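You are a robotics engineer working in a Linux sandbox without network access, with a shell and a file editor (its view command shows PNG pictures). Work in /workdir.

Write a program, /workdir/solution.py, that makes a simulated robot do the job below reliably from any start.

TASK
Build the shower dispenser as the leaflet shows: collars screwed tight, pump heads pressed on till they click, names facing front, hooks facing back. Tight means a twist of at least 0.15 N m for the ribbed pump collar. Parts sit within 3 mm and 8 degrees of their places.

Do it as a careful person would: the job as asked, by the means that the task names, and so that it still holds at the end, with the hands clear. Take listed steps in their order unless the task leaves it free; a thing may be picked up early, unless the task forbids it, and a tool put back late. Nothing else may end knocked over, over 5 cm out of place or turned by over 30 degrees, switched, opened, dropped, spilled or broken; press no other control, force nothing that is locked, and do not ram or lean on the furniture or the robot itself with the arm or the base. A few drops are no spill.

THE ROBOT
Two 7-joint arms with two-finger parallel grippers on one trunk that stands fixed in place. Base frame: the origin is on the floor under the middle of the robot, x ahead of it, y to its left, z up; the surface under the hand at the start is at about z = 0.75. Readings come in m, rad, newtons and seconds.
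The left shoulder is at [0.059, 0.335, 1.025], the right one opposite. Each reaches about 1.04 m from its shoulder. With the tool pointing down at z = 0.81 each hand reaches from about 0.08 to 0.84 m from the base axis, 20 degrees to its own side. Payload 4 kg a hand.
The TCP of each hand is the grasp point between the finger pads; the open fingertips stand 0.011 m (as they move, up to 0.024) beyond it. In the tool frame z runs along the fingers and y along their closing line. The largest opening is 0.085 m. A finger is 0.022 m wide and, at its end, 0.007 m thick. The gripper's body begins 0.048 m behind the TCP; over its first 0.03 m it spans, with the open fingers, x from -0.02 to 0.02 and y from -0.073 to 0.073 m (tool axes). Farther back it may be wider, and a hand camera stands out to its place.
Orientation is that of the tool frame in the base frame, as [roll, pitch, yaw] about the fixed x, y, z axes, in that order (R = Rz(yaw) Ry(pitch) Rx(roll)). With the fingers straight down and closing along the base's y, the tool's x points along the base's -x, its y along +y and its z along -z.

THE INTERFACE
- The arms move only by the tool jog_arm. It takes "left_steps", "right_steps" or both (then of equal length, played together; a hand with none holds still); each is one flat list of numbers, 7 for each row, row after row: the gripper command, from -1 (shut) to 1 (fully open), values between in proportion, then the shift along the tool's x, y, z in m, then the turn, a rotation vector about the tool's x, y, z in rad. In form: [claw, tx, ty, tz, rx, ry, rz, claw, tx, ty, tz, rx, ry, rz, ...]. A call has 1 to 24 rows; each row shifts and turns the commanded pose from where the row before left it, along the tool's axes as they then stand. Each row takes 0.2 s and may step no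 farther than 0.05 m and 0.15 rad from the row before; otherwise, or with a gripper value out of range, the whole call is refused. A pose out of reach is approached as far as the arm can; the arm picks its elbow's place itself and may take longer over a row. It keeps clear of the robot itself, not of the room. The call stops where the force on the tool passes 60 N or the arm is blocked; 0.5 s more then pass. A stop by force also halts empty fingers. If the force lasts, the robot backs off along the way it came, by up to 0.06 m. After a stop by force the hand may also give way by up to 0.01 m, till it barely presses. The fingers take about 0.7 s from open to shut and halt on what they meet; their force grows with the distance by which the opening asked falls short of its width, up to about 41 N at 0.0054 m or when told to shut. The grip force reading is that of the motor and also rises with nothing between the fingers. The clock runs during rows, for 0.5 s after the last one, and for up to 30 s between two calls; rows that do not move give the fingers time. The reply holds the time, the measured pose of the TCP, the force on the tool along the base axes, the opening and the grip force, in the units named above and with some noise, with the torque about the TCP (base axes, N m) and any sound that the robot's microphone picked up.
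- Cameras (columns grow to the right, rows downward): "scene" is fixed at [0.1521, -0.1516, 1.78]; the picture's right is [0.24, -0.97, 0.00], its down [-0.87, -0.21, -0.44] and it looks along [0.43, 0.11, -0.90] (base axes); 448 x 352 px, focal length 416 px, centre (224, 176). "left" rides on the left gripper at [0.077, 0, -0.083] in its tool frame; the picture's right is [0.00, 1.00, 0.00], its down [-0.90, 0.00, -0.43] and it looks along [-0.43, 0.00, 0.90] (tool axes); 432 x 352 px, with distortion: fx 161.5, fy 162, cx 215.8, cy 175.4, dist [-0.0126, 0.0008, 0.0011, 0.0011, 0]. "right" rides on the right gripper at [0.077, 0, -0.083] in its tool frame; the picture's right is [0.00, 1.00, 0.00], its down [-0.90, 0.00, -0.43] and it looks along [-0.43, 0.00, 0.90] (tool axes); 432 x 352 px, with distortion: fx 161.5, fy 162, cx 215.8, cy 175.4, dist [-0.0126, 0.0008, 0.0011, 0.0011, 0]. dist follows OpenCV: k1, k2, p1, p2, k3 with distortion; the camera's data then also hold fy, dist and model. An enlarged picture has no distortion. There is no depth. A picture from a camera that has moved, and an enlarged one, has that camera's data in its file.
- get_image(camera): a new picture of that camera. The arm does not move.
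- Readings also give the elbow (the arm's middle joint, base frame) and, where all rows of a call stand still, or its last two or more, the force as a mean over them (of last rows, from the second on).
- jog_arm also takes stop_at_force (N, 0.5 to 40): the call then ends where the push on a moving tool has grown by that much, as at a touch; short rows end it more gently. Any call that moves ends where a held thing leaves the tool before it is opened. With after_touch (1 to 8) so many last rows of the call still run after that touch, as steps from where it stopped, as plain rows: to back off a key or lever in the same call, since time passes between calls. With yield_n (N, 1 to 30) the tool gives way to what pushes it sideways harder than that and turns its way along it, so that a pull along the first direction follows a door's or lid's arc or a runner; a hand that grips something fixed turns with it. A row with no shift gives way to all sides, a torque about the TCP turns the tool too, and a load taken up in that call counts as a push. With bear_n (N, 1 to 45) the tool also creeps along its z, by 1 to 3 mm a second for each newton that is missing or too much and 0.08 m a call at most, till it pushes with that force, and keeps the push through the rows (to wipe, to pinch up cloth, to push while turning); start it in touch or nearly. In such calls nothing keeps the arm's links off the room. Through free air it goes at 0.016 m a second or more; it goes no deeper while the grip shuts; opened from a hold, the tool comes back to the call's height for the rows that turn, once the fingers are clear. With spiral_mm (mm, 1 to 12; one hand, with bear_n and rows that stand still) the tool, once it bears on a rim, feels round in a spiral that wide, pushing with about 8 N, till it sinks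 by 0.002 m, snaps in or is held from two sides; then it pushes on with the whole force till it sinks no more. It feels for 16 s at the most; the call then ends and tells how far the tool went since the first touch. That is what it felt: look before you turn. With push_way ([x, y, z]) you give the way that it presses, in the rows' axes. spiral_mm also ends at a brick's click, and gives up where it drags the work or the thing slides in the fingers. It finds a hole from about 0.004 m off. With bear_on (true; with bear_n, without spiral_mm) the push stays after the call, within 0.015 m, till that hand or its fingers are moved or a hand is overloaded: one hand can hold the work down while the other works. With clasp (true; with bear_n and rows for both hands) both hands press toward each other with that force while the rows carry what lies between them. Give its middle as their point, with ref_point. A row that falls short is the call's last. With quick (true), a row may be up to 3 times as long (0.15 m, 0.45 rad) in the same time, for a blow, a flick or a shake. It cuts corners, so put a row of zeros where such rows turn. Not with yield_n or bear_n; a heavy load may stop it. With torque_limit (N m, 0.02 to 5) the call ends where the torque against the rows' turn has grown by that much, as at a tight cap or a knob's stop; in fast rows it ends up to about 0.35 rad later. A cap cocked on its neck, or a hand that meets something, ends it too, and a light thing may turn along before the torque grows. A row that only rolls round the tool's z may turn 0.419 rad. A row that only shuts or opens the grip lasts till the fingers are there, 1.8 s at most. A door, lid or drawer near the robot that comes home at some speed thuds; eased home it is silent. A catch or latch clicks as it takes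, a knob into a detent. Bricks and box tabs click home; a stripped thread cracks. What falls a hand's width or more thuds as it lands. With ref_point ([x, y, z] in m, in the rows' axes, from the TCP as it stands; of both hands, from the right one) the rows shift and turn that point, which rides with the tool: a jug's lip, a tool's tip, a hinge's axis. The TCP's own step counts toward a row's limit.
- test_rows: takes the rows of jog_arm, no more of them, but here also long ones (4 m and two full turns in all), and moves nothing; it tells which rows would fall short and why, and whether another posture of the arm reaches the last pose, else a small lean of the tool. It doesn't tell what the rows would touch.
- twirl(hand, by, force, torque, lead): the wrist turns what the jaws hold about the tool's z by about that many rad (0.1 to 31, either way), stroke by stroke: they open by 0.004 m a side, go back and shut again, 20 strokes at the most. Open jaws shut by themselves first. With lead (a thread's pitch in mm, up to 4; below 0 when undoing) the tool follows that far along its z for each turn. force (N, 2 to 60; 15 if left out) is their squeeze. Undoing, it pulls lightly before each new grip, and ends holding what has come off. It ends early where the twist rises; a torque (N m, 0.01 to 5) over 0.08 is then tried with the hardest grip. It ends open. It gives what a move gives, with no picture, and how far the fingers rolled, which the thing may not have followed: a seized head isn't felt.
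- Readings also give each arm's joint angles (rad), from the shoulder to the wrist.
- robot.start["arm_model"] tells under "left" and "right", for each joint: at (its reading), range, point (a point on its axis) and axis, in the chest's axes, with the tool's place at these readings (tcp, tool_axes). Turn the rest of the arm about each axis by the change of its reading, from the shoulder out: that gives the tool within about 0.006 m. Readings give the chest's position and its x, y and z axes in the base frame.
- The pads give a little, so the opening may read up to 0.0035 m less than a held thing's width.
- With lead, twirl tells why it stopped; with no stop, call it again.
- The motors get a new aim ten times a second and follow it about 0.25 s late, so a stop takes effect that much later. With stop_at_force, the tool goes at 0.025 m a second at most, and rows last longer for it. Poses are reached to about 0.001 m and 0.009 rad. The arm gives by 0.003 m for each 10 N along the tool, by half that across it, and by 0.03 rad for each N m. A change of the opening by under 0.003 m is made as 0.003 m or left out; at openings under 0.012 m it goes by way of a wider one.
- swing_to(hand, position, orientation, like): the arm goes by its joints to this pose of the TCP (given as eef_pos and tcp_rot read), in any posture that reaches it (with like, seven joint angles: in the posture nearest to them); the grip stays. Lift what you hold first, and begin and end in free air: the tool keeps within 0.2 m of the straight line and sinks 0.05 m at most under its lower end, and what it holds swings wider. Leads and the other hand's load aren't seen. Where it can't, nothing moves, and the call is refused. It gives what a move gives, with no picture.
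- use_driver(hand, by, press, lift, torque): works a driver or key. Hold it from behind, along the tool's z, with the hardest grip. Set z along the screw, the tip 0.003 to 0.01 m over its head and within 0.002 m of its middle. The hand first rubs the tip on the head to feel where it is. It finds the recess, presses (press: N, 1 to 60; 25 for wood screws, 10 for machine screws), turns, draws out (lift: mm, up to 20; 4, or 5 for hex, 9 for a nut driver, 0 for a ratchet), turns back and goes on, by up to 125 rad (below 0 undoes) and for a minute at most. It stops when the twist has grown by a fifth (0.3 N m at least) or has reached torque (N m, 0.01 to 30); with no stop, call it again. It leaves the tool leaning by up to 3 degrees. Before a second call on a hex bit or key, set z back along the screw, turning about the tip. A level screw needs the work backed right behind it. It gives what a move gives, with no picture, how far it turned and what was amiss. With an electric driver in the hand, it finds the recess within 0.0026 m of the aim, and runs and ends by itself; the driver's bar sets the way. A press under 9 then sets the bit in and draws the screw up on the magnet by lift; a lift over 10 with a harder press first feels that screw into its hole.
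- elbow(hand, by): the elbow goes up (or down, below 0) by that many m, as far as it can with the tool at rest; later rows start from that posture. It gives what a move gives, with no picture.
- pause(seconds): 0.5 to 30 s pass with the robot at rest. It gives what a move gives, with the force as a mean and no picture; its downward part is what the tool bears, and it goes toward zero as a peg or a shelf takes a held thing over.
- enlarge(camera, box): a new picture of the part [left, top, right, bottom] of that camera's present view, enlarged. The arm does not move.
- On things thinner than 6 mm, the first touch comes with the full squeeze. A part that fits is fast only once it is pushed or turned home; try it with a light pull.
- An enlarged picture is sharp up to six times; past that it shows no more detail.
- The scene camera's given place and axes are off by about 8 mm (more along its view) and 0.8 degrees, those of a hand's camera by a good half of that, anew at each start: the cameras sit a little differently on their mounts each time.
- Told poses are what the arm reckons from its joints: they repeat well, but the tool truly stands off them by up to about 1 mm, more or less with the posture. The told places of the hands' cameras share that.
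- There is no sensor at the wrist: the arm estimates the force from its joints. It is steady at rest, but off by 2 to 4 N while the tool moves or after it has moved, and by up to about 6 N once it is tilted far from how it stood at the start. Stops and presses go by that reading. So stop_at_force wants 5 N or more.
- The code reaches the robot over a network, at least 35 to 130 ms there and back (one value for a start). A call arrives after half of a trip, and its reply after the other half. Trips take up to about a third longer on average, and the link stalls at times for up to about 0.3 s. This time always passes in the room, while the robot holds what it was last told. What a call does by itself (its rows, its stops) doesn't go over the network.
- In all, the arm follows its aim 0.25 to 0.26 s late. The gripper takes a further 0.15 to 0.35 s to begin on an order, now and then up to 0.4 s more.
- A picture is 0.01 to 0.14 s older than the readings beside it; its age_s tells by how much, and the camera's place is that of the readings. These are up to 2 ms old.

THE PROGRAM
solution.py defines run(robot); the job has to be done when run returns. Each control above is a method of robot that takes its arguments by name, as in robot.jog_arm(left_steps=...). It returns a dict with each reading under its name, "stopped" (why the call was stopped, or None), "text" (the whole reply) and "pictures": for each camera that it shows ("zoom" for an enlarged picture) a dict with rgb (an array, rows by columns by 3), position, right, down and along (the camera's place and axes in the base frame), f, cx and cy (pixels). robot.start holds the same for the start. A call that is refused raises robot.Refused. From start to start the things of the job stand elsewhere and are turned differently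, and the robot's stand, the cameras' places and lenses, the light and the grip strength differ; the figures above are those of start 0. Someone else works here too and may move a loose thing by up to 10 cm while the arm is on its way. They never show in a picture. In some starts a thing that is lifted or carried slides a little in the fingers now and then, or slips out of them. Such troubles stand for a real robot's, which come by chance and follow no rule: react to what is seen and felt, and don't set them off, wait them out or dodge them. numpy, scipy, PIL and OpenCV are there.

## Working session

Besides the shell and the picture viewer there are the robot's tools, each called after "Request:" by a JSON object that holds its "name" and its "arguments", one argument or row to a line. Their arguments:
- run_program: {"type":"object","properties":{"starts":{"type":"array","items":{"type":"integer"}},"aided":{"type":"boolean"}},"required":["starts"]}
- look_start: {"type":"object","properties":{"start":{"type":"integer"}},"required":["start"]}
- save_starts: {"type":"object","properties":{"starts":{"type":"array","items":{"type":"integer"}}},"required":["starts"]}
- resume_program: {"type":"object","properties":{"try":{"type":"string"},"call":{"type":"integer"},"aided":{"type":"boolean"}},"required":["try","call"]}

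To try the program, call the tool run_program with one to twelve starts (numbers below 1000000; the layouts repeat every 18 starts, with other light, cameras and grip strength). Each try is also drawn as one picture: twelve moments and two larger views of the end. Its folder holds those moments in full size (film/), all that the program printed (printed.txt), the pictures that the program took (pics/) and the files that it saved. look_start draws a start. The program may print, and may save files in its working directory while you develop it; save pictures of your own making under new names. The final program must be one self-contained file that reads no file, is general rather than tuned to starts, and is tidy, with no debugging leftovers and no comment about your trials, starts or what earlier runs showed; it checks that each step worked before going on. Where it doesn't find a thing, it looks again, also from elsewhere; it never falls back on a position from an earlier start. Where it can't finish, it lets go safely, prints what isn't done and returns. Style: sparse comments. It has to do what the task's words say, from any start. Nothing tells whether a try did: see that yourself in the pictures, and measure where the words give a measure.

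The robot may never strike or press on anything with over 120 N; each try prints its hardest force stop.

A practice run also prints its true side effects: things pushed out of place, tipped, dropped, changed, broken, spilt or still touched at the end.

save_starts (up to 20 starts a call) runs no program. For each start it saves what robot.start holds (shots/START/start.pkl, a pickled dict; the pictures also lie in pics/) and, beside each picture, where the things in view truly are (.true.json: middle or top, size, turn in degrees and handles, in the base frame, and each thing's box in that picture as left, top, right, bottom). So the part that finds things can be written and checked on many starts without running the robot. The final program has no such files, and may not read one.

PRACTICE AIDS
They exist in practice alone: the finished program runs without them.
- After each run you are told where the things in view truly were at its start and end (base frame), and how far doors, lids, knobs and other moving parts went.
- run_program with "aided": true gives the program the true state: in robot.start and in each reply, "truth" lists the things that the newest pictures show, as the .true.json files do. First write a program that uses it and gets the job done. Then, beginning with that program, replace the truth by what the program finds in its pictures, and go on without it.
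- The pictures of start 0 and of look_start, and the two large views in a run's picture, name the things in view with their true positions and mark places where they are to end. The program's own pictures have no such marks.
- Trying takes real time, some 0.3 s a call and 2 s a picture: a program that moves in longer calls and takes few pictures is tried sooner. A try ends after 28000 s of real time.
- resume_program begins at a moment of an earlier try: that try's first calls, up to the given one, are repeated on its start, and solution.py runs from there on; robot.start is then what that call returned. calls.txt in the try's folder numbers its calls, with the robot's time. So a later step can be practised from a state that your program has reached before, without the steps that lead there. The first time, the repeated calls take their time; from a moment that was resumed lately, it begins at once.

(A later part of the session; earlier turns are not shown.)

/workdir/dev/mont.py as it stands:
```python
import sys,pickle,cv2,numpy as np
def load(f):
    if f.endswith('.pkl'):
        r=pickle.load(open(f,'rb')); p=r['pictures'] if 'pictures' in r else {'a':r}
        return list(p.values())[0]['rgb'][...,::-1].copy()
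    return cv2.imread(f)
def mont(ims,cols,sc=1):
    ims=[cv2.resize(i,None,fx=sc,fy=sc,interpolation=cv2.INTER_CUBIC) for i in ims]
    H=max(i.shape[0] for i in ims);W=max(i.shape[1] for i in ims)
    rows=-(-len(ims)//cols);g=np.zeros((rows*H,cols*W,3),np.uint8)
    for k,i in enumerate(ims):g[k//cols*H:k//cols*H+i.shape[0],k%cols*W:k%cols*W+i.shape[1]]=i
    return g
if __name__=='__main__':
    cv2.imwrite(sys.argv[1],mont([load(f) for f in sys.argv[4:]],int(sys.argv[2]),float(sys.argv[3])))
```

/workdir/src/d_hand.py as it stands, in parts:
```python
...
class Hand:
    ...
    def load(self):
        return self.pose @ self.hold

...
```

```bash
cd /workdir && cat dev/show.py | head -30; python3 dev/show.py 027_start148 3 1.0 72 73 74 75 77 81
```

```text
# show.py RUN cols scale views... (ranges a-b allowed) -> tmp/a.png
exec(open('/workdir/dev/lib.py').read())
r=Run(sys.argv[1]);ns=[]
for a in sys.argv[4:]:
    p=list(map(int,a.split('-')));ns+=range(p[0],p[-1]+1)
cv2.imwrite('/workdir/tmp/a.png',mont([r.show(n,float(sys.argv[3])) for n in ns],int(sys.argv[2])))
```

View /workdir/tmp/a.png

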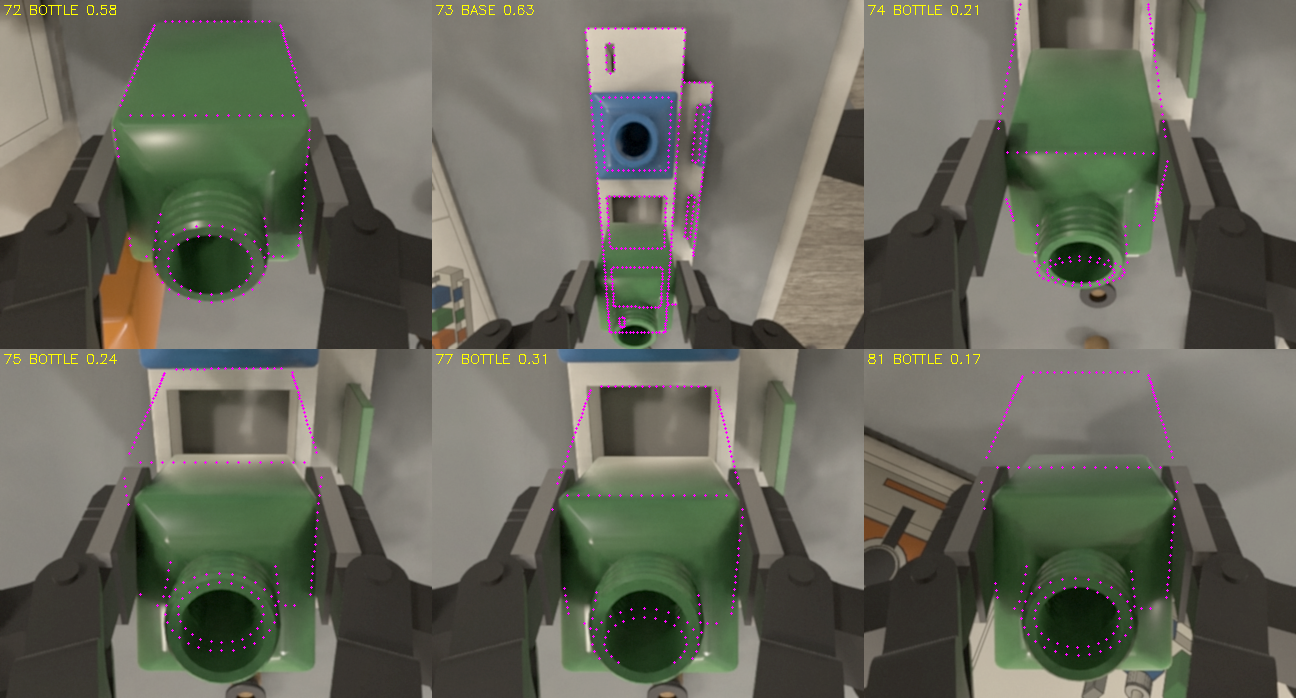

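```bash
cd /workdir && awk -F/ '$1>=474 && $1<=720' runs/027_start148/log.txt | cut -c1-230 | head -150
```

```text
474/120    > jog_arm 6 [541.   28.5 876.9] w21.9 F [-0.3, -0.1, 0.5] ['touch']
474/120   lower_in over 3.2 off [ 0.  -0.9]
479/120    > jog_arm 6 [541.8  29.4 879.9] w0.0 F [-1.1, 1.2, 0.0] ['touch']
480/120    > jog_arm 6 [541.8  29.3 880. ] w0.0 F [-0.9, 0.9, -0.1] ['touch']
481/120    > jog_arm 15 [541.8  29.2 879.9] w0.0 F [-0.9, -0.1, 0.2] ['touch']
483/120    > jog_arm 6 [541.4  29.2 880. ] w0.0 F [-1.7, -0.1, 0.1] ['touch']
484/120    > jog_arm 6 [541.4  29.  880. ] w0.0 F [-1.3, 0.2, 0.1] ['touch']
485/120   press neck seal[540.9 29.4 846.3|0.0 0.0 0.2]q0.82 -> -0.0003
486/121   inspect neck seal[540.8 28.5 846.3|0.0 0.0 0.2]q0.84 -> True
486/121 *mount_part l neck seal 1 t=853
486/121  *pick l neck seal[534.9 365.5 769.0|-0.0 0.0 -0.0]q0.69 t=853
489/122   look_closely neck seal[534.7 365.5 769.2|-0.0 0.0 -0.0]q0.87 -> None
495/123   LIH neck seal q0.86 [0.3 0.2 27.3|-179.9 0.1 180.0] w21.9
495/123  *put l 1 t=866
498/124    base True q0.57 [540.0 29.3 793.3|0.0 0.0 0.1]
499/125    LIH neck seal q0.18 [0.2 -1.7 27.3|-179.9 0.1 180.0] w21.9
499/125   seat [539.4 97.7 846.3|0.0 0.0 0.1]
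502/125    > jog_arm 6 [539.9  99.4 874.7] w21.6 F [-1.3, 0.9, 1.0] ['touch']
502/125   lower_in over 1.1 off [ 0.2 -0.1]
507/125    > jog_arm 6 [540.5  97.2 877.1] w0.0 F [-1.5, 1.6, 0.5] ['touch']
509/125   press neck seal[539.4 97.7 846.3|0.0 0.0 0.1]q0.18 -> -0.0033
509/125   !! put the neck seal isn't in its seat w0.0 [540.0 97.7 900.4|-179.9 -0.1 180.0]
510/125  *search l neck seal None [540.   97.7 900.4] 0.2050 t=890
510/125   *survey l [400.  -42.3] [680.  237.7] 0.2050 neck seal t=890
519/129    spot 18.7s (neck seal[420.1 15.2 765.8|-0.0 65.1 -57.7]q0.48 neck seal[535.0 208.2 769.3|-180.0 0.0 0.0]q0.40 neck seal[459.6 218.4 749.4|0.0 -0.0 -0.0]q0.37 neck seal[459.6 179.7 768.3|-0.4 80.0 0.8]q0.32 neck seal[424
519/129   *survey l [ 351.4 -133.8] [811.4 596.2] 0.2050 neck seal t=902
551/144  *pick l neck seal[420.0 14.6 765.0|-0.0 63.1 -55.9]q0.52 90 t=965
553/145   look_closely neck seal[420.5 14.8 764.1|-0.0 60.7 -56.1]q0.72 -> None
557/146   look_closely neck seal[420.6 16.2 765.2|0.0 61.4 -56.9]q0.76 -> None
563/147   LIH neck seal q0.76 [-10.8 -0.0 18.0|-179.1 -80.0 -1.1] w10.5
563/147  *put_down l None t=986
563/147   free_place None -> ([607.4 203.9 766.6|0.0 68.0 30.0] R)
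566/148   LIH neck seal q0.76 [-10.8 -0.0 18.0|-179.1 -80.0 -1.1] w10.5
568/148   > jog_arm 5 [612.9 207.3 787. ] w10.5 F [-1.2, -0.8, 1.2] ['touch']
569/148   > jog_arm 5 [612.8 207.3 787. ] w10.5 F [-1.1, -0.7, 1.1] ['touch']
571/148  *pick l neck seal[606.9 203.8 766.6|0.0 68.0 30.0]q0.76 40 t=1002
574/149   look_closely neck seal[607.0 204.2 766.0|-0.0 60.9 30.0]q0.70 -> None
577/150   look_closely neck seal[607.6 204.1 765.3|-0.0 60.8 30.1]q0.79 -> None
582/151   LIH neck seal q0.79 [8.4 -0.0 28.6|179.9 -39.8 -179.9] w10.5
582/151  *put_down l None t=1022
582/151   free_place None -> ([431.4 116.2 759.3|0.0 0.0 0.0] R)
584/152   LIH neck seal q0.79 [8.4 -0.0 28.6|179.9 -39.8 -179.9] w10.5
586/152   > jog_arm 5 [419.  116.9 787.4] w10.5 F [-1.2, 0.0, 0.6] ['touch']
587/152   > jog_arm 5 [419.1 116.6 787.5] w10.5 F [-0.3, 0.0, 0.4] ['touch']
589/152  *pick l neck seal[431.0 116.5 759.3|0.0 0.0 0.0]q0.79 t=1037
592/153   look_closely neck seal[431.0 116.6 759.2|0.0 0.1 0.0]q0.87 -> None
598/154   LIH neck seal q0.87 [0.7 -0.1 27.9|179.7 0.2 179.6] w10.5
598/154  *put l 1 t=1049
600/155    base True q0.60 [540.1 29.4 793.3|0.0 0.0 0.2]
601/156    LIH neck seal q0.87 [0.7 -0.1 27.9|179.7 0.2 179.6] w10.5
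601/156   seat [539.6 97.9 846.3|0.0 0.0 0.2]
604/156    > jog_arm 6 [540.1  98.3 877.3] w10.5 F [-0.4, 0.8, -0.3] ['touch']
604/156   lower_in over 3.1 off [-0.3  0.4]
609/156    > jog_arm 6 [539.6  99.1 880.1] w0.0 F [-0.4, 0.9, 0.6] ['touch']
610/156    > jog_arm 6 [539.8  98.9 880.1] w0.0 F [-0.4, 0.9, 0.4] ['touch']
611/156    > jog_arm 15 [539.6  98.8 879.9] w0.0 F [-0.8, 0.0, 0.3] ['touch']
613/156    > jog_arm 6 [539.7  98.2 880.1] w0.0 F [-0.2, 1.9, 1.1] ['touch']
614/156    > jog_arm 6 [539.7  98.2 880.1] w0.0 F [-0.2, 1.3, 1.2] ['touch']
615/156   press neck seal[539.6 97.9 846.3|0.0 0.0 0.2]q0.87 -> -0.0002
616/157   inspect neck seal[540.1 97.1 846.4|-0.0 0.0 0.2]q0.86 -> True
617/157 *mount_part r pump 1 t=1078
617/157  *pick r pump[440.3 -164.6 762.3|-0.0 0.3 -0.0]q0.68 t=1078
620/158   look_closely pump[439.8 -164.5 762.5|0.0 0.5 0.0]q0.75 -> None
625/159   LIH pump q0.72 [-0.3 -0.4 99.6|179.6 0.0 180.0] w14.0
625/159  *put r 1 t=1090
626/159    > jog_arm  [440.5 -20.9 951.7] w0.0 F [1.4, -0.9, 0.5] ['stopped in row 9 (right hand): the held thing left the tool; the commanded pose is now the measured one']
626/159    !! aim_at the pump has slipped out w0.0 [440.5 -20.9 951.7|-179.9 -0.4 -180.0]
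626/159   !! put the pump has slipped out w0.0 [440.5 -20.9 951.7|-179.9 -0.4 -180.0]
627/159  *search r pump None [440.5 -20.9 951.7] 0.2050 t=1094
627/159   *survey r [ 300.5 -160.9] [580.5 119.1] 0.2050 pump t=1094
636/163    spot 22.0s (pump[441.1 -71.3 762.8|0.0 82.4 80.7]q0.68 pump[362.6 31.0 762.6|-0.0 82.7 93.7]q0.32 pump[497.8 61.6 752.4|-0.0 82.8 86.0]q0.29 pump[563.2 -148.2 762.3|0.0 -0.0 -0.0]q0.28 pump[546.9 22.5 762.2|0.0 0.1 0.0]
636/163  *pick r pump[441.1 -71.3 762.8|0.0 82.4 80.7]q0.68 90 t=1107
638/164   look_closely pump[441.5 -71.2 762.2|0.0 81.8 80.8]q0.83 -> None
641/165   look_closely pump[440.1 -70.0 762.5|0.0 82.1 80.6]q0.74 -> None
647/166   LIH pump q0.69 [-87.4 -1.1 17.6|91.5 -89.8 88.5] w13.5
647/166  *put_down r None t=1145
647/166   free_place None -> ([457.3 -18.6 762.6|-0.0 82.7 120.0] R)
649/167   LIH pump q0.67 [-87.5 -0.0 17.5|85.6 -89.8 94.4] w13.5
651/167   > jog_arm 5 [415.   54.9 792.1] w13.5 F [2.3, -0.5, 2.0] ['touch']
652/167   > jog_arm 5 [415.1  54.8 792.1] w13.5 F [2.4, -0.5, 2.1] ['touch']
654/167  *pick r pump[457.1 -18.7 762.6|-0.0 82.7 120.0]q0.67 40 t=1158
656/168   look_closely pump[457.8 -19.7 762.4|-0.0 82.4 119.7]q0.75 -> None
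659/169   look_closely pump[456.9 -19.0 762.4|-0.0 82.6 119.7]q0.76 -> None
665/170   LIH pump q0.66 [-55.7 -0.5 87.1|-179.9 -40.2 0.1] w13.5
665/170  *put_down r None t=1176
665/170   free_place None -> ([440.1 -164.5 762.0|0.0 0.0 -15.0] R)
668/171   LIH pump q0.61 [-56.3 -1.0 86.7|178.9 -40.2 0.9] w13.5
671/171    > jog_arm 6 [ 426.3 -162.   865.9] w13.5 F [2.8, -0.7, 0.3] ['touch']
671/171   lower_in over 1.3 off [-0.8  1.3]
673/171  *pick r pump[439.3 -163.3 762.0|0.0 0.0 -15.0]q0.61 t=1198
677/172   look_closely pump[439.5 -165.2 762.3|-0.0 0.4 -15.0]q0.75 -> None
685/173   LIH pump q0.69 [0.0 0.5 99.8|-179.8 0.1 -165.1] w14.0
685/173  *put r 1 t=1220
687/174    base True q0.76 [541.3 29.4 794.0|0.0 0.0 0.0]
688/175    LIH pump q0.72 [0.3 0.4 99.9|-179.8 0.1 -165.1] w14.0
688/175   seat [541.3 96.8 785.0|0.0 0.0 0.0]
691/175    > jog_arm 6 [542.7  96.  884.9] w14.0 F [1.8, -0.9, 1.2] ['touch']
691/175   lower_in over 0.0 off [ 1.1 -0.3]
694/176   inspect pump[542.6 96.2 785.1|-0.0 0.1 0.0]q0.73 -> True
694/176 *mount_part r pump 0 t=1240
694/176  *pick r pump[440.2 -244.8 762.5|-0.2 0.1 -0.0]q0.70 t=1240
699/177   look_closely pump[440.0 -244.5 762.4|-0.0 0.4 0.0]q0.73 -> None
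705/178   LIH pump q0.70 [0.1 0.3 100.4|-180.0 0.0 179.9] w14.0
705/178  *put r 0 t=1258
707/179    base True q0.74 [541.3 29.3 794.0|-0.0 0.0 -0.1]
708/180    LIH pump q0.74 [-0.0 0.0 100.2|180.0 -0.0 179.9] w14.0
708/180   seat [541.9 28.6 785.0|-0.0 0.0 -0.1]
712/180    > jog_arm 6 [542.3  28.5 913.2] w14.0 F [1.5, -0.6, 2.3] ['touch']
712/180   lower_in over 28.0 off [ 0.7 -0. ]
713/180   > jog_arm 30 [542.7  29.  883.2] w14.0 F [1.8, -1.1, 0.9] ['touch']
716/181   inspect pump[541.4 29.0 785.1|0.0 0.1 -0.1]q0.75 -> True
716/181 *mount_part r pump -1 t=1280
716/181  *pick r pump[439.9 -324.5 762.2|0.1 0.3 0.0]q0.68 t=1280
```

```bash
cd /workdir && python3 dev/show.py 027_start148 3 1.0 122 123 124; grep -h "LIH" runs/02[047]_start*/log.txt | awk '{for(i=1;i<=NF;i++) if($i ~ /^q[0-9]/){q=substr($i,2)+0; k=$(i-1); n[k]++; if(q<0.45) lo[k]++; if(q<0.33) vlo[k]++}} END{for(k in n) print k,n[k],lo[k]+0,vlo[k]+0}'; grep "LIH" runs/02[047]_start*/log.txt | grep -E "q0\.([0-3]|4[0-4])" | cut -c1-160
```

```text
hook 139 0 0
pump 179 0 0
plate 181 0 0
seal 184 3 3
head 169 0 0
bottle 206 9 8
collar 180 0 0
runs/027_start144/log.txt:258/76    LIH neck seal q0.15 [0.3 0.7 27.9|179.9 0.0 180.0] w22.0
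runs/027_start148/log.txt:190/60   LIH blue bottle q0.33 [23.4 -1.5 35.2|-140.0 0.1 89.8] w45.9
runs/027_start148/log.txt:241/75    LIH green bottle q0.12 [0.4 -2.7 62.6|179.9 0.1 -90.0] w45.9
runs/027_start148/log.txt:253/76    LIH green bottle q0.24 [1.0 -0.9 62.7|179.8 -0.1 -90.1] w45.9
runs/027_start148/log.txt:272/77    LIH green bottle q0.16 [0.9 -0.9 62.6|179.8 -0.1 -90.1] w45.9
runs/027_start148/log.txt:291/78    LIH green bottle q0.18 [0.9 -0.5 62.6|179.8 -0.3 -90.1] w45.9
runs/027_start148/log.txt:310/79    LIH green bottle q0.25 [0.4 -0.6 62.3|179.8 -0.4 -90.1] w45.9
runs/027_start148/log.txt:329/80    LIH green bottle q0.18 [0.3 -1.1 62.1|179.8 -0.3 -90.2] w45.9
runs/027_start148/log.txt:348/81    LIH green bottle q0.18 [0.3 -0.7 62.0|179.8 -0.2 -90.2] w45.9
runs/027_start148/log.txt:351/82   LIH green bottle q0.17 [0.4 -0.2 62.2|179.8 -0.2 -90.2] w45.9
runs/027_start148/log.txt:499/125    LIH neck seal q0.18 [0.2 -1.7 27.3|-179.9 0.1 180.0] w21.9
runs/027_start154/log.txt:218/69    LIH neck seal q0.22 [-0.0 -2.0 28.2|179.8 -0.1 -179.8] w21.7
```

View /workdir/tmp/a.png

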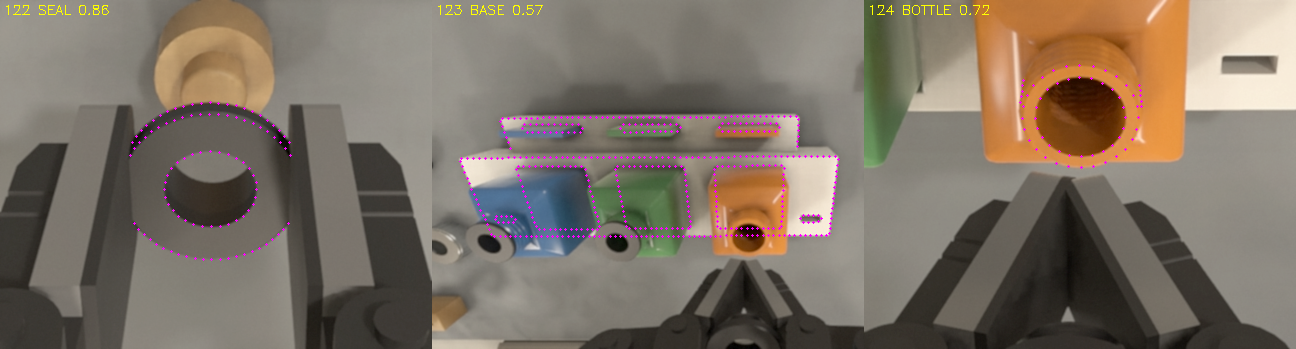

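```bash
cd /workdir && awk -F/ '$1>=245 && $1<=330' runs/027_start144/log.txt | cut -c1-200 | head -50; echo; awk -F/ '$1>=205 && $1<=240' runs/027_start154/log.txt | cut -c1-200; python3 dev/show.py 027_start144 4 0.75 73 74 75 76; cp tmp/a.png tmp/b.png; python3 dev/show.py 027_start154 4 0.75 66 67 68 69; python3 -c "
import cv2,numpy as np
cv2.imwrite('tmp/a.png',np.vstack([cv2.imread('tmp/b.png'),cv2.imread('tmp/a.png')]))"
```

```text
246/73   look_closely neck seal[534.5 214.5 769.9|-0.0 0.1 -0.0]q0.89 -> None
252/74   LIH neck seal q0.87 [0.3 -0.2 27.9|179.9 0.0 180.0] w22.0
252/74  *put l 1 t=451
257/75    base True q0.65 [541.8 -124.7 793.9|-0.0 0.0 0.2]
258/76    LIH neck seal q0.15 [0.3 0.7 27.9|179.9 0.0 180.0] w22.0
258/76   seat [542.3 -56.1 846.9|-0.0 0.0 0.2]
261/76    > jog_arm 6 [543.  -57.4 875.5] w22.0 F [-0.8, 0.8, 1.8] ['touch']
261/76   lower_in over 0.7 off [ 0.4 -0.5]
266/76    > jog_arm 6 [542.4 -56.3 888.9] w0.0 F [0.2, 0.5, 0.5] ['touch']
267/76    > jog_arm 6 [542.7 -56.9 886.4] w0.0 F [0.0, -0.2, 2.6] ['touch']
268/76    > jog_arm 6 [542.4 -55.4 880.6] w0.0 F [-0.6, 1.0, 1.1] ['touch']
269/76    > jog_arm 6 [542.5 -55.6 880.6] w0.0 F [-0.1, 1.0, 1.0] ['touch']
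270/76    > jog_arm 15 [542.6 -55.6 880.6] w0.0 F [0.1, 0.5, 1.0] ['touch']
272/76    > jog_arm 6 [542.3 -55.4 880.7] w0.0 F [0.1, 1.1, 1.4] ['touch']
273/76    > jog_arm 6 [542.3 -55.4 880.7] w0.0 F [0.4, 1.1, 1.2] ['touch']
274/76   press neck seal[542.3 -56.1 846.9|-0.0 0.0 0.2]q0.15 -> -0.0002
275/77   inspect neck seal[542.7 -57.2 847.0|0.0 0.0 0.2]q0.88 -> True
276/77 *mount_part r pump 1 t=488
276/77  *pick r pump[439.8 -314.6 762.0|0.1 0.2 0.0]q0.60 t=488
279/78   look_closely pump[439.5 -315.0 762.5|0.1 0.4 -0.0]q0.69 -> None
285/79   LIH pump q0.58 [-0.0 0.1 99.2|179.7 -0.1 180.0] w14.0
285/79  *put r 1 t=501
287/80    base True q0.57 [541.9 -124.3 794.0|0.0 0.0 -0.0]
288/81    LIH pump q0.63 [0.2 0.1 99.3|179.8 -0.1 180.0] w14.0
288/81   seat [542.9 -56.8 785.0|0.0 0.0 -0.0]
291/81    > jog_arm 6 [542.9 -56.7 891.3] w14.0 F [-0.9, -1.3, 0.7] ['touch']
291/81   lower_in over 7.0 off [0.3 0.9]
292/81   > jog_arm 30 [543.  -56.8 883.7] w14.0 F [-1.8, -1.2, -0.3] ['touch']
295/82   inspect pump[543.2 -56.2 785.2|-0.0 0.1 -0.0]q0.68 -> True
295/82 *mount_part r pump 0 t=523
295/82  *pick r pump[439.9 -395.2 762.2|-0.2 0.1 -0.0]q0.59 t=523
298/83   look_closely pump[439.4 -395.0 762.6|0.0 0.3 0.0]q0.70 -> None
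304/84   LIH pump q0.57 [-0.1 -0.1 99.0|179.9 -0.1 180.0] w14.0
304/84  *put r 0 t=537
306/85    base True q0.59 [542.1 -124.4 794.0|0.0 0.0 0.0]
307/86    LIH pump q0.57 [-0.1 0.4 98.9|180.0 -0.1 180.0] w14.0
307/86   seat [541.9 -125.3 785.0|0.0 0.0 0.0]
311/86    > jog_arm 6 [ 542.1 -126.3  911.2] w14.0 F [-0.3, -2.0, -0.1] ['touch']
311/86   lower_in over 27.3 off [ 0.8 -0.2]
312/86   > jog_arm 30 [ 541.6 -125.6  883.3] w14.0 F [-1.9, -0.9, 1.2] ['touch']
315/87   inspect pump[541.8 -124.8 785.2|-0.0 0.1 0.0]q0.67 -> True
315/87 *mount_part r pump -1 t=559
315/87  *pick r pump[440.1 -475.0 761.7|0.0 0.3 0.0]q0.60 t=559
318/88   look_closely pump[439.8 -474.5 762.3|0.2 0.3 0.0]q0.69 -> None
326/89   LIH pump q0.66 [-0.3 0.3 100.1|-179.9 0.3 165.3] w13.6
326/89  *put r -1 t=576
330/90    base True q0.56 [541.8 -124.1 794.0|0.0 0.0 0.1]

206/65   inspect orange bottle[540.4 42.3 767.6|0.1 0.0 0.6]q0.66 -> True
206/65 *mount_part l neck seal -1 t=399
206/65  *pick l neck seal[535.0 155.5 769.6|0.0 0.0 0.0]q0.63 t=399
209/66   look_closely neck seal[534.7 155.8 769.7|-0.0 0.0 -0.0]q0.87 -> None
215/67   LIH neck seal q0.86 [-0.2 0.1 28.0|179.8 -0.1 -179.8] w22.4
215/67  *put l -1 t=412
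217/68    base True q0.60 [541.7 -24.4 793.4|0.0 0.0 0.2]
218/69    LIH neck seal q0.22 [-0.0 -2.0 28.2|179.8 -0.1 -179.8] w21.7
218/69   seat [541.9 -93.1 846.4|0.0 0.0 0.2]
221/69    > jog_arm 6 [542.4 -91.6 877.5] w21.7 F [-0.1, 1.2, 0.7] ['touch']
221/69   lower_in over 2.9 off [ 0.6 -0.3]
226/69    > jog_arm 6 [542.5 -92.7 880.2] w0.0 F [-0.3, 0.9, 1.9] ['touch']
227/69    > jog_arm 6 [542.5 -92.7 880.2] w0.0 F [-0.4, 0.8, 2.0] ['touch']
228/69    > jog_arm 15 [542.5 -92.5 880.2] w0.0 F [-0.5, 0.7, 1.8] ['touch']
230/69    > jog_arm 6 [542.4 -92.2 880.4] w0.0 F [-0.1, 1.0, 1.4] ['touch']
231/69    > jog_arm 6 [542.4 -92.1 880.4] w0.0 F [-0.1, 0.6, 1.2] ['touch']
232/69   press neck seal[541.9 -93.1 846.4|0.0 0.0 0.2]q0.22 -> -0.0000
233/70   inspect neck seal[542.2 -93.5 846.5|-0.0 0.0 0.2]q0.85 -> True
233/70 *mount_part l neck seal 0 t=440
233/70  *pick l neck seal[534.6 235.4 769.8|-0.0 0.0 -0.0]q0.60 t=440
236/71   look_closely neck seal[534.7 235.2 769.8|-0.0 0.1 -0.0]q0.88 -> None
```

View /workdir/tmp/a.png

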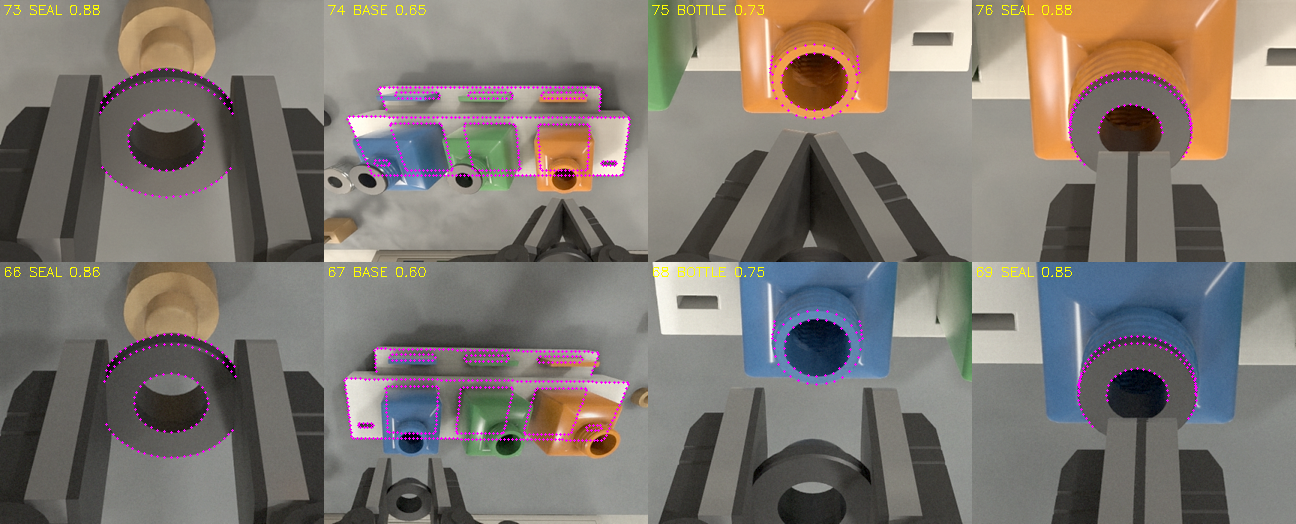

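```bash
cd /workdir && sed -n 250,262p runs/027_start144/calls.txt | cut -c1-200; python3 - <<'E'
import pickle,numpy as np,glob
np.set_printoptions(precision=1,suppress=True,linewidth=200)
for r,a,b in (('027_start144',246,264),('027_start154',209,224),('027_start148',489,505),('027_start148',461,476)):
    L=pickle.load(open(f'runs/{r}/log.pkl','rb'));print(r)
    for i in range(a,b):
        c=L['calls'][i];h='left' if 'left_opening' in c else 'right'
        if h=='left': print(i+1,c['clock'],np.array(c[h+'_eef_pos'])*1000,c[h+'_opening'],c[h+'_grip_force'],c[h+'_contact_force'],(c['stopped'] or '')[:40])
E
grep -h "LIH neck seal" runs/02[04]_start*/log.txt | awk '{print $NF}' | sort | uniq -c | tr '\n' ' '; echo;  grep -h "LIH neck seal" runs/027_start*/log.txt | awk '{print $NF}' | sort | uniq -c | tr '\n' ' '; echo; for d in runs/02[047]_start*; do echo $d $(grep "LIH neck seal" $d/log.txt | sed 's/.*q\([0-9.]*\) \[[^ ]* [^ ]* \([^|]*\)|.* w/\2:/' | tr '\n' ' '); done
```

```text
250 449.4 s jog_arm
251 450.9 s jog_arm
252 451.0 s enlarge
253 456.7 s jog_arm
254 457.7 s jog_arm
255 459.0 s jog_arm
256 460.2 s jog_arm
257 460.3 s enlarge
258 460.5 s enlarge
259 462.3 s jog_arm
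260 463.3 s jog_arm
261 465.8 s jog_arm
262 466.8 s jog_arm
027_start144
247 445.8 [534.6 213.1 812.6] 0.036 0.0 [1.2, 0.6, 1.4] 
248 447.0 [534.4 213.3 797.9] 0.036 0.1 [1.2, 0.4, 1.1] 
249 448.0 [534.8 214.5 796.8] 0.036 0.0 [1.3, 0.3, 1.4] 
250 449.4 [534.7 214.5 797.4] 0.0211 43.1 [1.3, 0.2, 1.7] 
251 450.9 [534.6 214.7 815.8] 0.022 42.6 [1.0, -0.3, -0.8] 
253 456.7 [542.8 -57.5 909.1] 0.022 33.3 [-0.1, 0.6, 0.3] 
254 457.7 [543.  -57.5 909. ] 0.022 33.4 [-0.3, 0.4, 0.8] 
255 459.0 [543.  -57.5 909. ] 0.022 33.3 [-0.1, 0.6, 0.8] 
256 460.2 [542.5 -56.1 910.1] 0.022 33.8 [-0.6, 0.1, 0.4] 
259 462.3 [542.3 -56.2 888.2] 0.022 33.5 [-0.3, -0.1, 0.2] 
260 463.3 [543.  -56.9 888.2] 0.022 33.5 [-0.6, 0.4, 0.2] 
261 465.8 [543.  -57.4 875.5] 0.022 33.6 [-0.8, 0.8, 1.8] stopped in row 9 (left hand): the force 
262 466.8 [542.9 -57.4 875.2] 0.0328 0.0 [-1.3, 0.7, 0.4] 
263 468.2 [542.8 -57.  902. ] 0.0328 0.0 [-0.2, 1.5, 0.2] 
264 469.6 [542.8 -57.  901.9] 0.0 34.9 [-0.5, 1.5, 0.1] 
027_start154
210 406.9 [535.8 156.5 812.2] 0.0353 0.1 [0.2, 0.0, 0.3] 
211 408.1 [535.6 156.8 797.5] 0.0353 0.0 [0.6, 0.8, 0.6] 
212 409.1 [534.4 155.7 797.6] 0.0353 0.1 [1.6, 0.8, 0.6] 
213 410.4 [534.5 155.8 797.7] 0.0217 41.1 [0.3, 1.3, 1.5] 
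214 412.0 [534.8 155.5 815.1] 0.0224 40.0 [0.0, 0.6, -1.1] 
216 417.9 [541.3 -93.8 909.3] 0.0217 40.6 [0.9, -0.5, -1.5] 
219 420.1 [542.5 -90.7 887.6] 0.0217 40.6 [-1.1, -0.2, -0.1] 
220 421.2 [542.  -91.5 887.7] 0.0217 40.2 [-0.8, 0.7, 0.6] 
221 423.7 [542.4 -91.6 877.5] 0.0217 41.3 [-0.1, 1.2, 0.7] stopped in row 9 (left hand): the force 
222 424.9 [541.6 -90.9 877.4] 0.0327 0.1 [1.0, 1.0, 0.4] 
223 426.4 [541.6 -90.9 901.1] 0.0327 0.0 [0.1, 0.7, -0.4] 
224 427.6 [541.6 -90.9 901. ] 0.0 33.1 [-0.6, 0.7, -0.6] 
027_start148
490 860.4 [534.8 365.7 810. ] 0.0359 0.1 [0.0, 0.9, -0.3] 
491 861.6 [534.7 365.7 794.8] 0.0359 0.0 [-1.0, -0.1, -0.5] 
492 862.6 [534.7 365.6 796. ] 0.0359 0.1 [-0.9, 0.6, -0.5] 
493 864.0 [534.7 365.7 796.2] 0.0216 46.7 [-0.6, 0.4, 0.3] 
494 865.6 [535.3 365.4 814.7] 0.0219 45.9 [0.3, 1.0, -1.1] 
496 871.4 [540.6  97.4 908.3] 0.0219 37.6 [0.9, -0.3, -0.7] 
497 872.4 [540.9  97.  907.9] 0.0219 37.8 [0.9, -0.2, -0.8] 
500 874.6 [539.9  99.  886. ] 0.0219 38.0 [-0.5, -0.8, -0.2] 
501 875.6 [539.7  99.8 886.2] 0.0219 37.8 [-0.9, 0.3, -1.1] 
502 878.1 [539.9  99.4 874.7] 0.0216 37.9 [-1.3, 0.9, 1.0] stopped in row 9 (left hand): the force 
503 879.3 [539.9  99.3 874.5] 0.0324 0.0 [-0.7, 0.8, -0.6] 
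504 880.7 [540.1 100.2 901.1] 0.0324 0.1 [0.0, 0.7, -0.5] 
505 882.1 [540.1 100.3 901. ] 0.0 37.7 [0.0, 0.8, -0.5] 
027_start148
462 819.0 [534.6 285.2 810.5] 0.0359 0.0 [0.4, 0.5, -0.4] 
463 820.4 [534.7 285.5 795.6] 0.0359 0.2 [-0.2, 0.7, -1.0] 
464 821.4 [534.8 285.5 796.4] 0.0359 0.0 [-0.4, 0.3, -0.6] 
465 823.2 [534.7 285.5 796.3] 0.0208 47.0 [-0.8, 0.5, -0.5] 
466 824.8 [534.7 285.4 814.1] 0.0219 47.1 [0.5, 1.2, -0.6] 
468 830.6 [542.3  29.7 908.9] 0.0219 47.0 [0.5, -0.2, -0.9] 
469 831.6 [542.4  29.5 908.4] 0.0219 47.0 [0.6, -0.1, -1.0] 
472 833.6 [541.6  29.5 886.2] 0.0219 47.2 [-0.4, 0.4, -0.3] 
473 834.7 [540.6  29.1 886.3] 0.0219 47.1 [0.4, 0.4, -0.1] 
474 837.2 [541.   28.5 876.9] 0.0219 46.6 [-0.3, -0.1, 0.5] stopped in row 9 (left hand): the force 
475 838.2 [540.9  28.5 876.8] 0.0327 0.2 [0.0, -0.2, -0.3] 
476 839.6 [541.1  29.3 901.2] 0.0327 0.0 [-0.9, 0.3, -1.8] 
     16 w22.0      46 w22.1       4 w22.4       2 w22.5       2 w22.7       5 w22.8       2 w23.4       2 w23.5       6 w23.6       8 w23.7       4 w23.9       6 w24.0       2 w24.1 
      6 w10.5       1 w21.7       4 w21.8       6 w21.9      14 w22.0       9 w22.1       1 w22.3       5 w22.4       3 w22.9       6 w23.2       2 w23.5       2 w23.6       6 w23.7       6 w23.8       4 w23.9       4 w24.0 
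runs/020_start108 27.0:22.1 26.8:22.1 27.2:24.1 27.0:24.1 27.5:22.1 25.2:22.1
runs/020_start111 26.9:22.1 27.2:22.1 27.1:22.1 27.2:22.1 27.4:22.1 27.7:22.1 27.9:22.4 27.9:22.4
runs/020_start116 27.4:22.1 27.1:22.1 27.0:22.1 27.1:22.1 27.5:24.0 27.8:24.0
runs/020_start120 27.3:22.1 27.4:22.1 26.9:22.1 27.0:22.1 27.2:22.4 27.1:22.4
runs/020_start123 27.7:22.0 27.9:22.0 27.6:23.6 27.7:23.6 27.6:23.9 27.9:23.9
runs/020_start125 27.9:22.7 27.9:22.7 27.5:23.7 27.6:23.7 27.8:22.1 27.9:22.1
runs/024_start127 27.4:22.1 27.6:22.1 27.3:22.1 27.7:22.1 27.0:23.5 27.5:23.5
runs/024_start128 27.2:22.0 27.3:22.0 27.4:22.0 27.6:22.0 27.7:23.4 27.8:23.4
runs/024_start130
runs/024_start131 27.7:22.1 27.8:22.1 28.1:22.1 28.3:22.1 27.6:22.8 27.9:22.8 27.7:22.8
runs/024_start132 27.8:23.7 27.8:23.7 27.0:22.1 27.2:22.1 27.3:24.0 27.4:24.0
runs/024_start133 27.6:24.0 27.8:24.0 28.0:22.1 28.0:22.1 27.4:22.1 27.4:22.1
runs/024_start135 26.9:22.0 27.1:22.0 27.5:23.9 27.3:23.9 27.3:22.0 27.5:22.0
runs/024_start136 27.7:22.0 27.8:22.0 27.1:22.5 27.1:22.5 28.2:22.0 28.5:22.0
runs/024_start137 27.7:23.7 27.8:23.7 26.6:22.1 26.9:22.1 27.2:22.1 27.7:22.1
runs/024_start139 27.4:22.1 27.4:22.1 27.3:22.1 27.4:22.1 27.5:23.6 27.4:23.6
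runs/024_start140 26.9:22.8 26.9:22.8 27.1:22.0 27.2:22.0 27.8:23.6 27.8:23.6
runs/024_start142 27.5:23.7 27.5:23.7 27.4:22.1 27.4:22.1 27.4:22.1 27.5:22.1
runs/027_start144 28.2:23.2 28.4:23.2 27.9:22.0 27.1:22.0 27.9:22.0 27.9:22.0
runs/027_start145 27.1:22.3 27.3:22.1 27.4:23.7 27.6:23.7 28.0:23.7 28.1:23.7
runs/027_start146 27.7:23.8 27.6:23.8 27.9:23.8 28.1:23.8 27.2:22.0 27.5:22.0
runs/027_start147 26.5:22.0 26.5:22.0 27.0:22.0 27.3:22.0 27.7:24.0 27.7:24.0
runs/027_start148 27.7:21.9 27.7:21.9 27.3:21.9 27.4:21.9 27.3:21.9 27.3:21.9 18.0:10.5 18.0:10.5 28.6:10.5 28.6:10.5 27.9:10.5 27.9:10.5
runs/027_start149 27.1:23.2 27.2:22.9 27.6:22.9 27.3:22.9 27.2:22.0 27.3:22.0
runs/027_start150 26.9:22.1 27.1:22.1 27.5:23.9 27.5:23.9 27.0:22.1 27.2:22.1
runs/027_start151 27.7:23.8 28.0:23.8 27.6:21.8 27.8:21.8 26.8:21.8 26.9:21.8
runs/027_start152 27.4:22.4 27.3:22.4 27.6:23.5 27.8:23.5 27.3:23.2 27.2:23.2 27.4:23.2
runs/027_start153 27.0:24.0 27.1:24.0 27.3:22.0 27.3:22.0 27.6:23.6 27.5:23.6
runs/027_start154 28.0:22.4 28.2:21.7 28.2:23.9 28.3:23.9 27.3:22.4 27.6:22.4
runs/027_start155 27.7:22.1 27.7:22.1 28.4:22.1 28.5:22.1 27.2:23.7 27.5:23.7
```

```bash
cd /workdir && cat dev/lib.py
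```

```text
import glob,pickle,sys
sys.path.insert(0,'/workdir/dev')
from mont import mont
for _f in sorted(glob.glob('/workdir/'+__import__('os').environ.get('SRC','src')+'/*.py')): exec(compile(open(_f).read(),_f,'exec'))
np.set_printoptions(precision=2,suppress=True,linewidth=160)
M1={'right':np.array([.06,.13,3.36,-3.67,-4.6,-6.2])/1e3,'left':np.array([-.79,1.6,-1.34,-4.11,-4.77,-5.03])/1e3}
M1['right'][:3]-=np.array([0,-.43,.903])*0.0017
def oldview(f,h,opening=0.085):
    r=pickle.load(open(f,'rb'));p=r['pictures']['zoom']
    if 'readings' in r:
        d=r['readings'];T=frame(d[h+'_eef_pos'],Rotation.from_euler('xyz',d[h+'_tcp_rot']).as_matrix());opening=d[h+'_opening']
    else:
        A=np.c_[p['right'],p['down'],p['along']]@np.array([[0,1,0],[-.9029,0,-.4298],[-.4298,0,.9029]]);T=frame(p['position']-A@[.077,0,-.083],A)
    return View(p,M1[h],T,opening)
def draw(v,items,sc=1.5,txt='',crop=None):
    im=cv2.resize(v.rgb[...,::-1],None,fx=sc,fy=sc,interpolation=cv2.INTER_CUBIC);im=(255*(im/255.)**0.75).astype(np.uint8)
    for it in items:
        shape,pose=it[:2];kw=it[2] if len(it)>2 else {}
        P,_=v.edges_of(shape,pose,**kw)
        if len(P):
            uv=(v.project(apply(pose,P))+.5)*sc-.5
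            for u in uv:cv2.circle(im,(int(round(u[0])),int(round(u[1]))),1,(255,0,255),-1)
    if crop and len(P):
        c=(uv.min(0)+uv.max(0))/2;im=cv2.getRectSubPix(im,crop,(float(c[0]),float(c[1])))
    cv2.putText(im,txt,(3,14),0,.45,(0,255,255),1)
    return im
def desc(T):
    e=Rotation.from_matrix(T[:3,:3]).as_euler('xyz')/DEG
    return '%.1f %.1f %.1f | %.1f %.1f %.1f'%(*(T[:3,3]*1000),*e)
class Run:
    def __init__(s,d):
        s.d=(glob.glob(f'/workdir/runs/{d}')+glob.glob(f'/workdir/runs/{d}*'))[0];s.log=pickle.load(open(s.d+'/log.pkl','rb'));s.files=sorted(glob.glob(s.d+'/pics/*_zoom.png'),key=lambda f:int(f.split('/')[-1].split('_')[0]))
        s.files=s.files[len(s.files)-len(s.log['views']):]
    def view(s,n):
        r=s.log['views'][n];v=View(dict(r['pic'],rgb=cv2.imread(s.files[n])[...,::-1].copy()),r['mount'].copy(),r['tool'],r['opening']);v.n=n;return v
    def show(s,n,sc=1.0,top=1):
        F=sorted([f for f in s.log['fits'] if n in f['views']],key=lambda f:-f['q'])[:top]
        return draw(s.view(n),[(globals()[f['shape']],f['pose'],dict(floor=f['floor'])) for f in F if f['shape']],sc,f"{n} "+' '.join('%s %.2f'%(f['shape'],f['q']) for f in F[:1]))
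```

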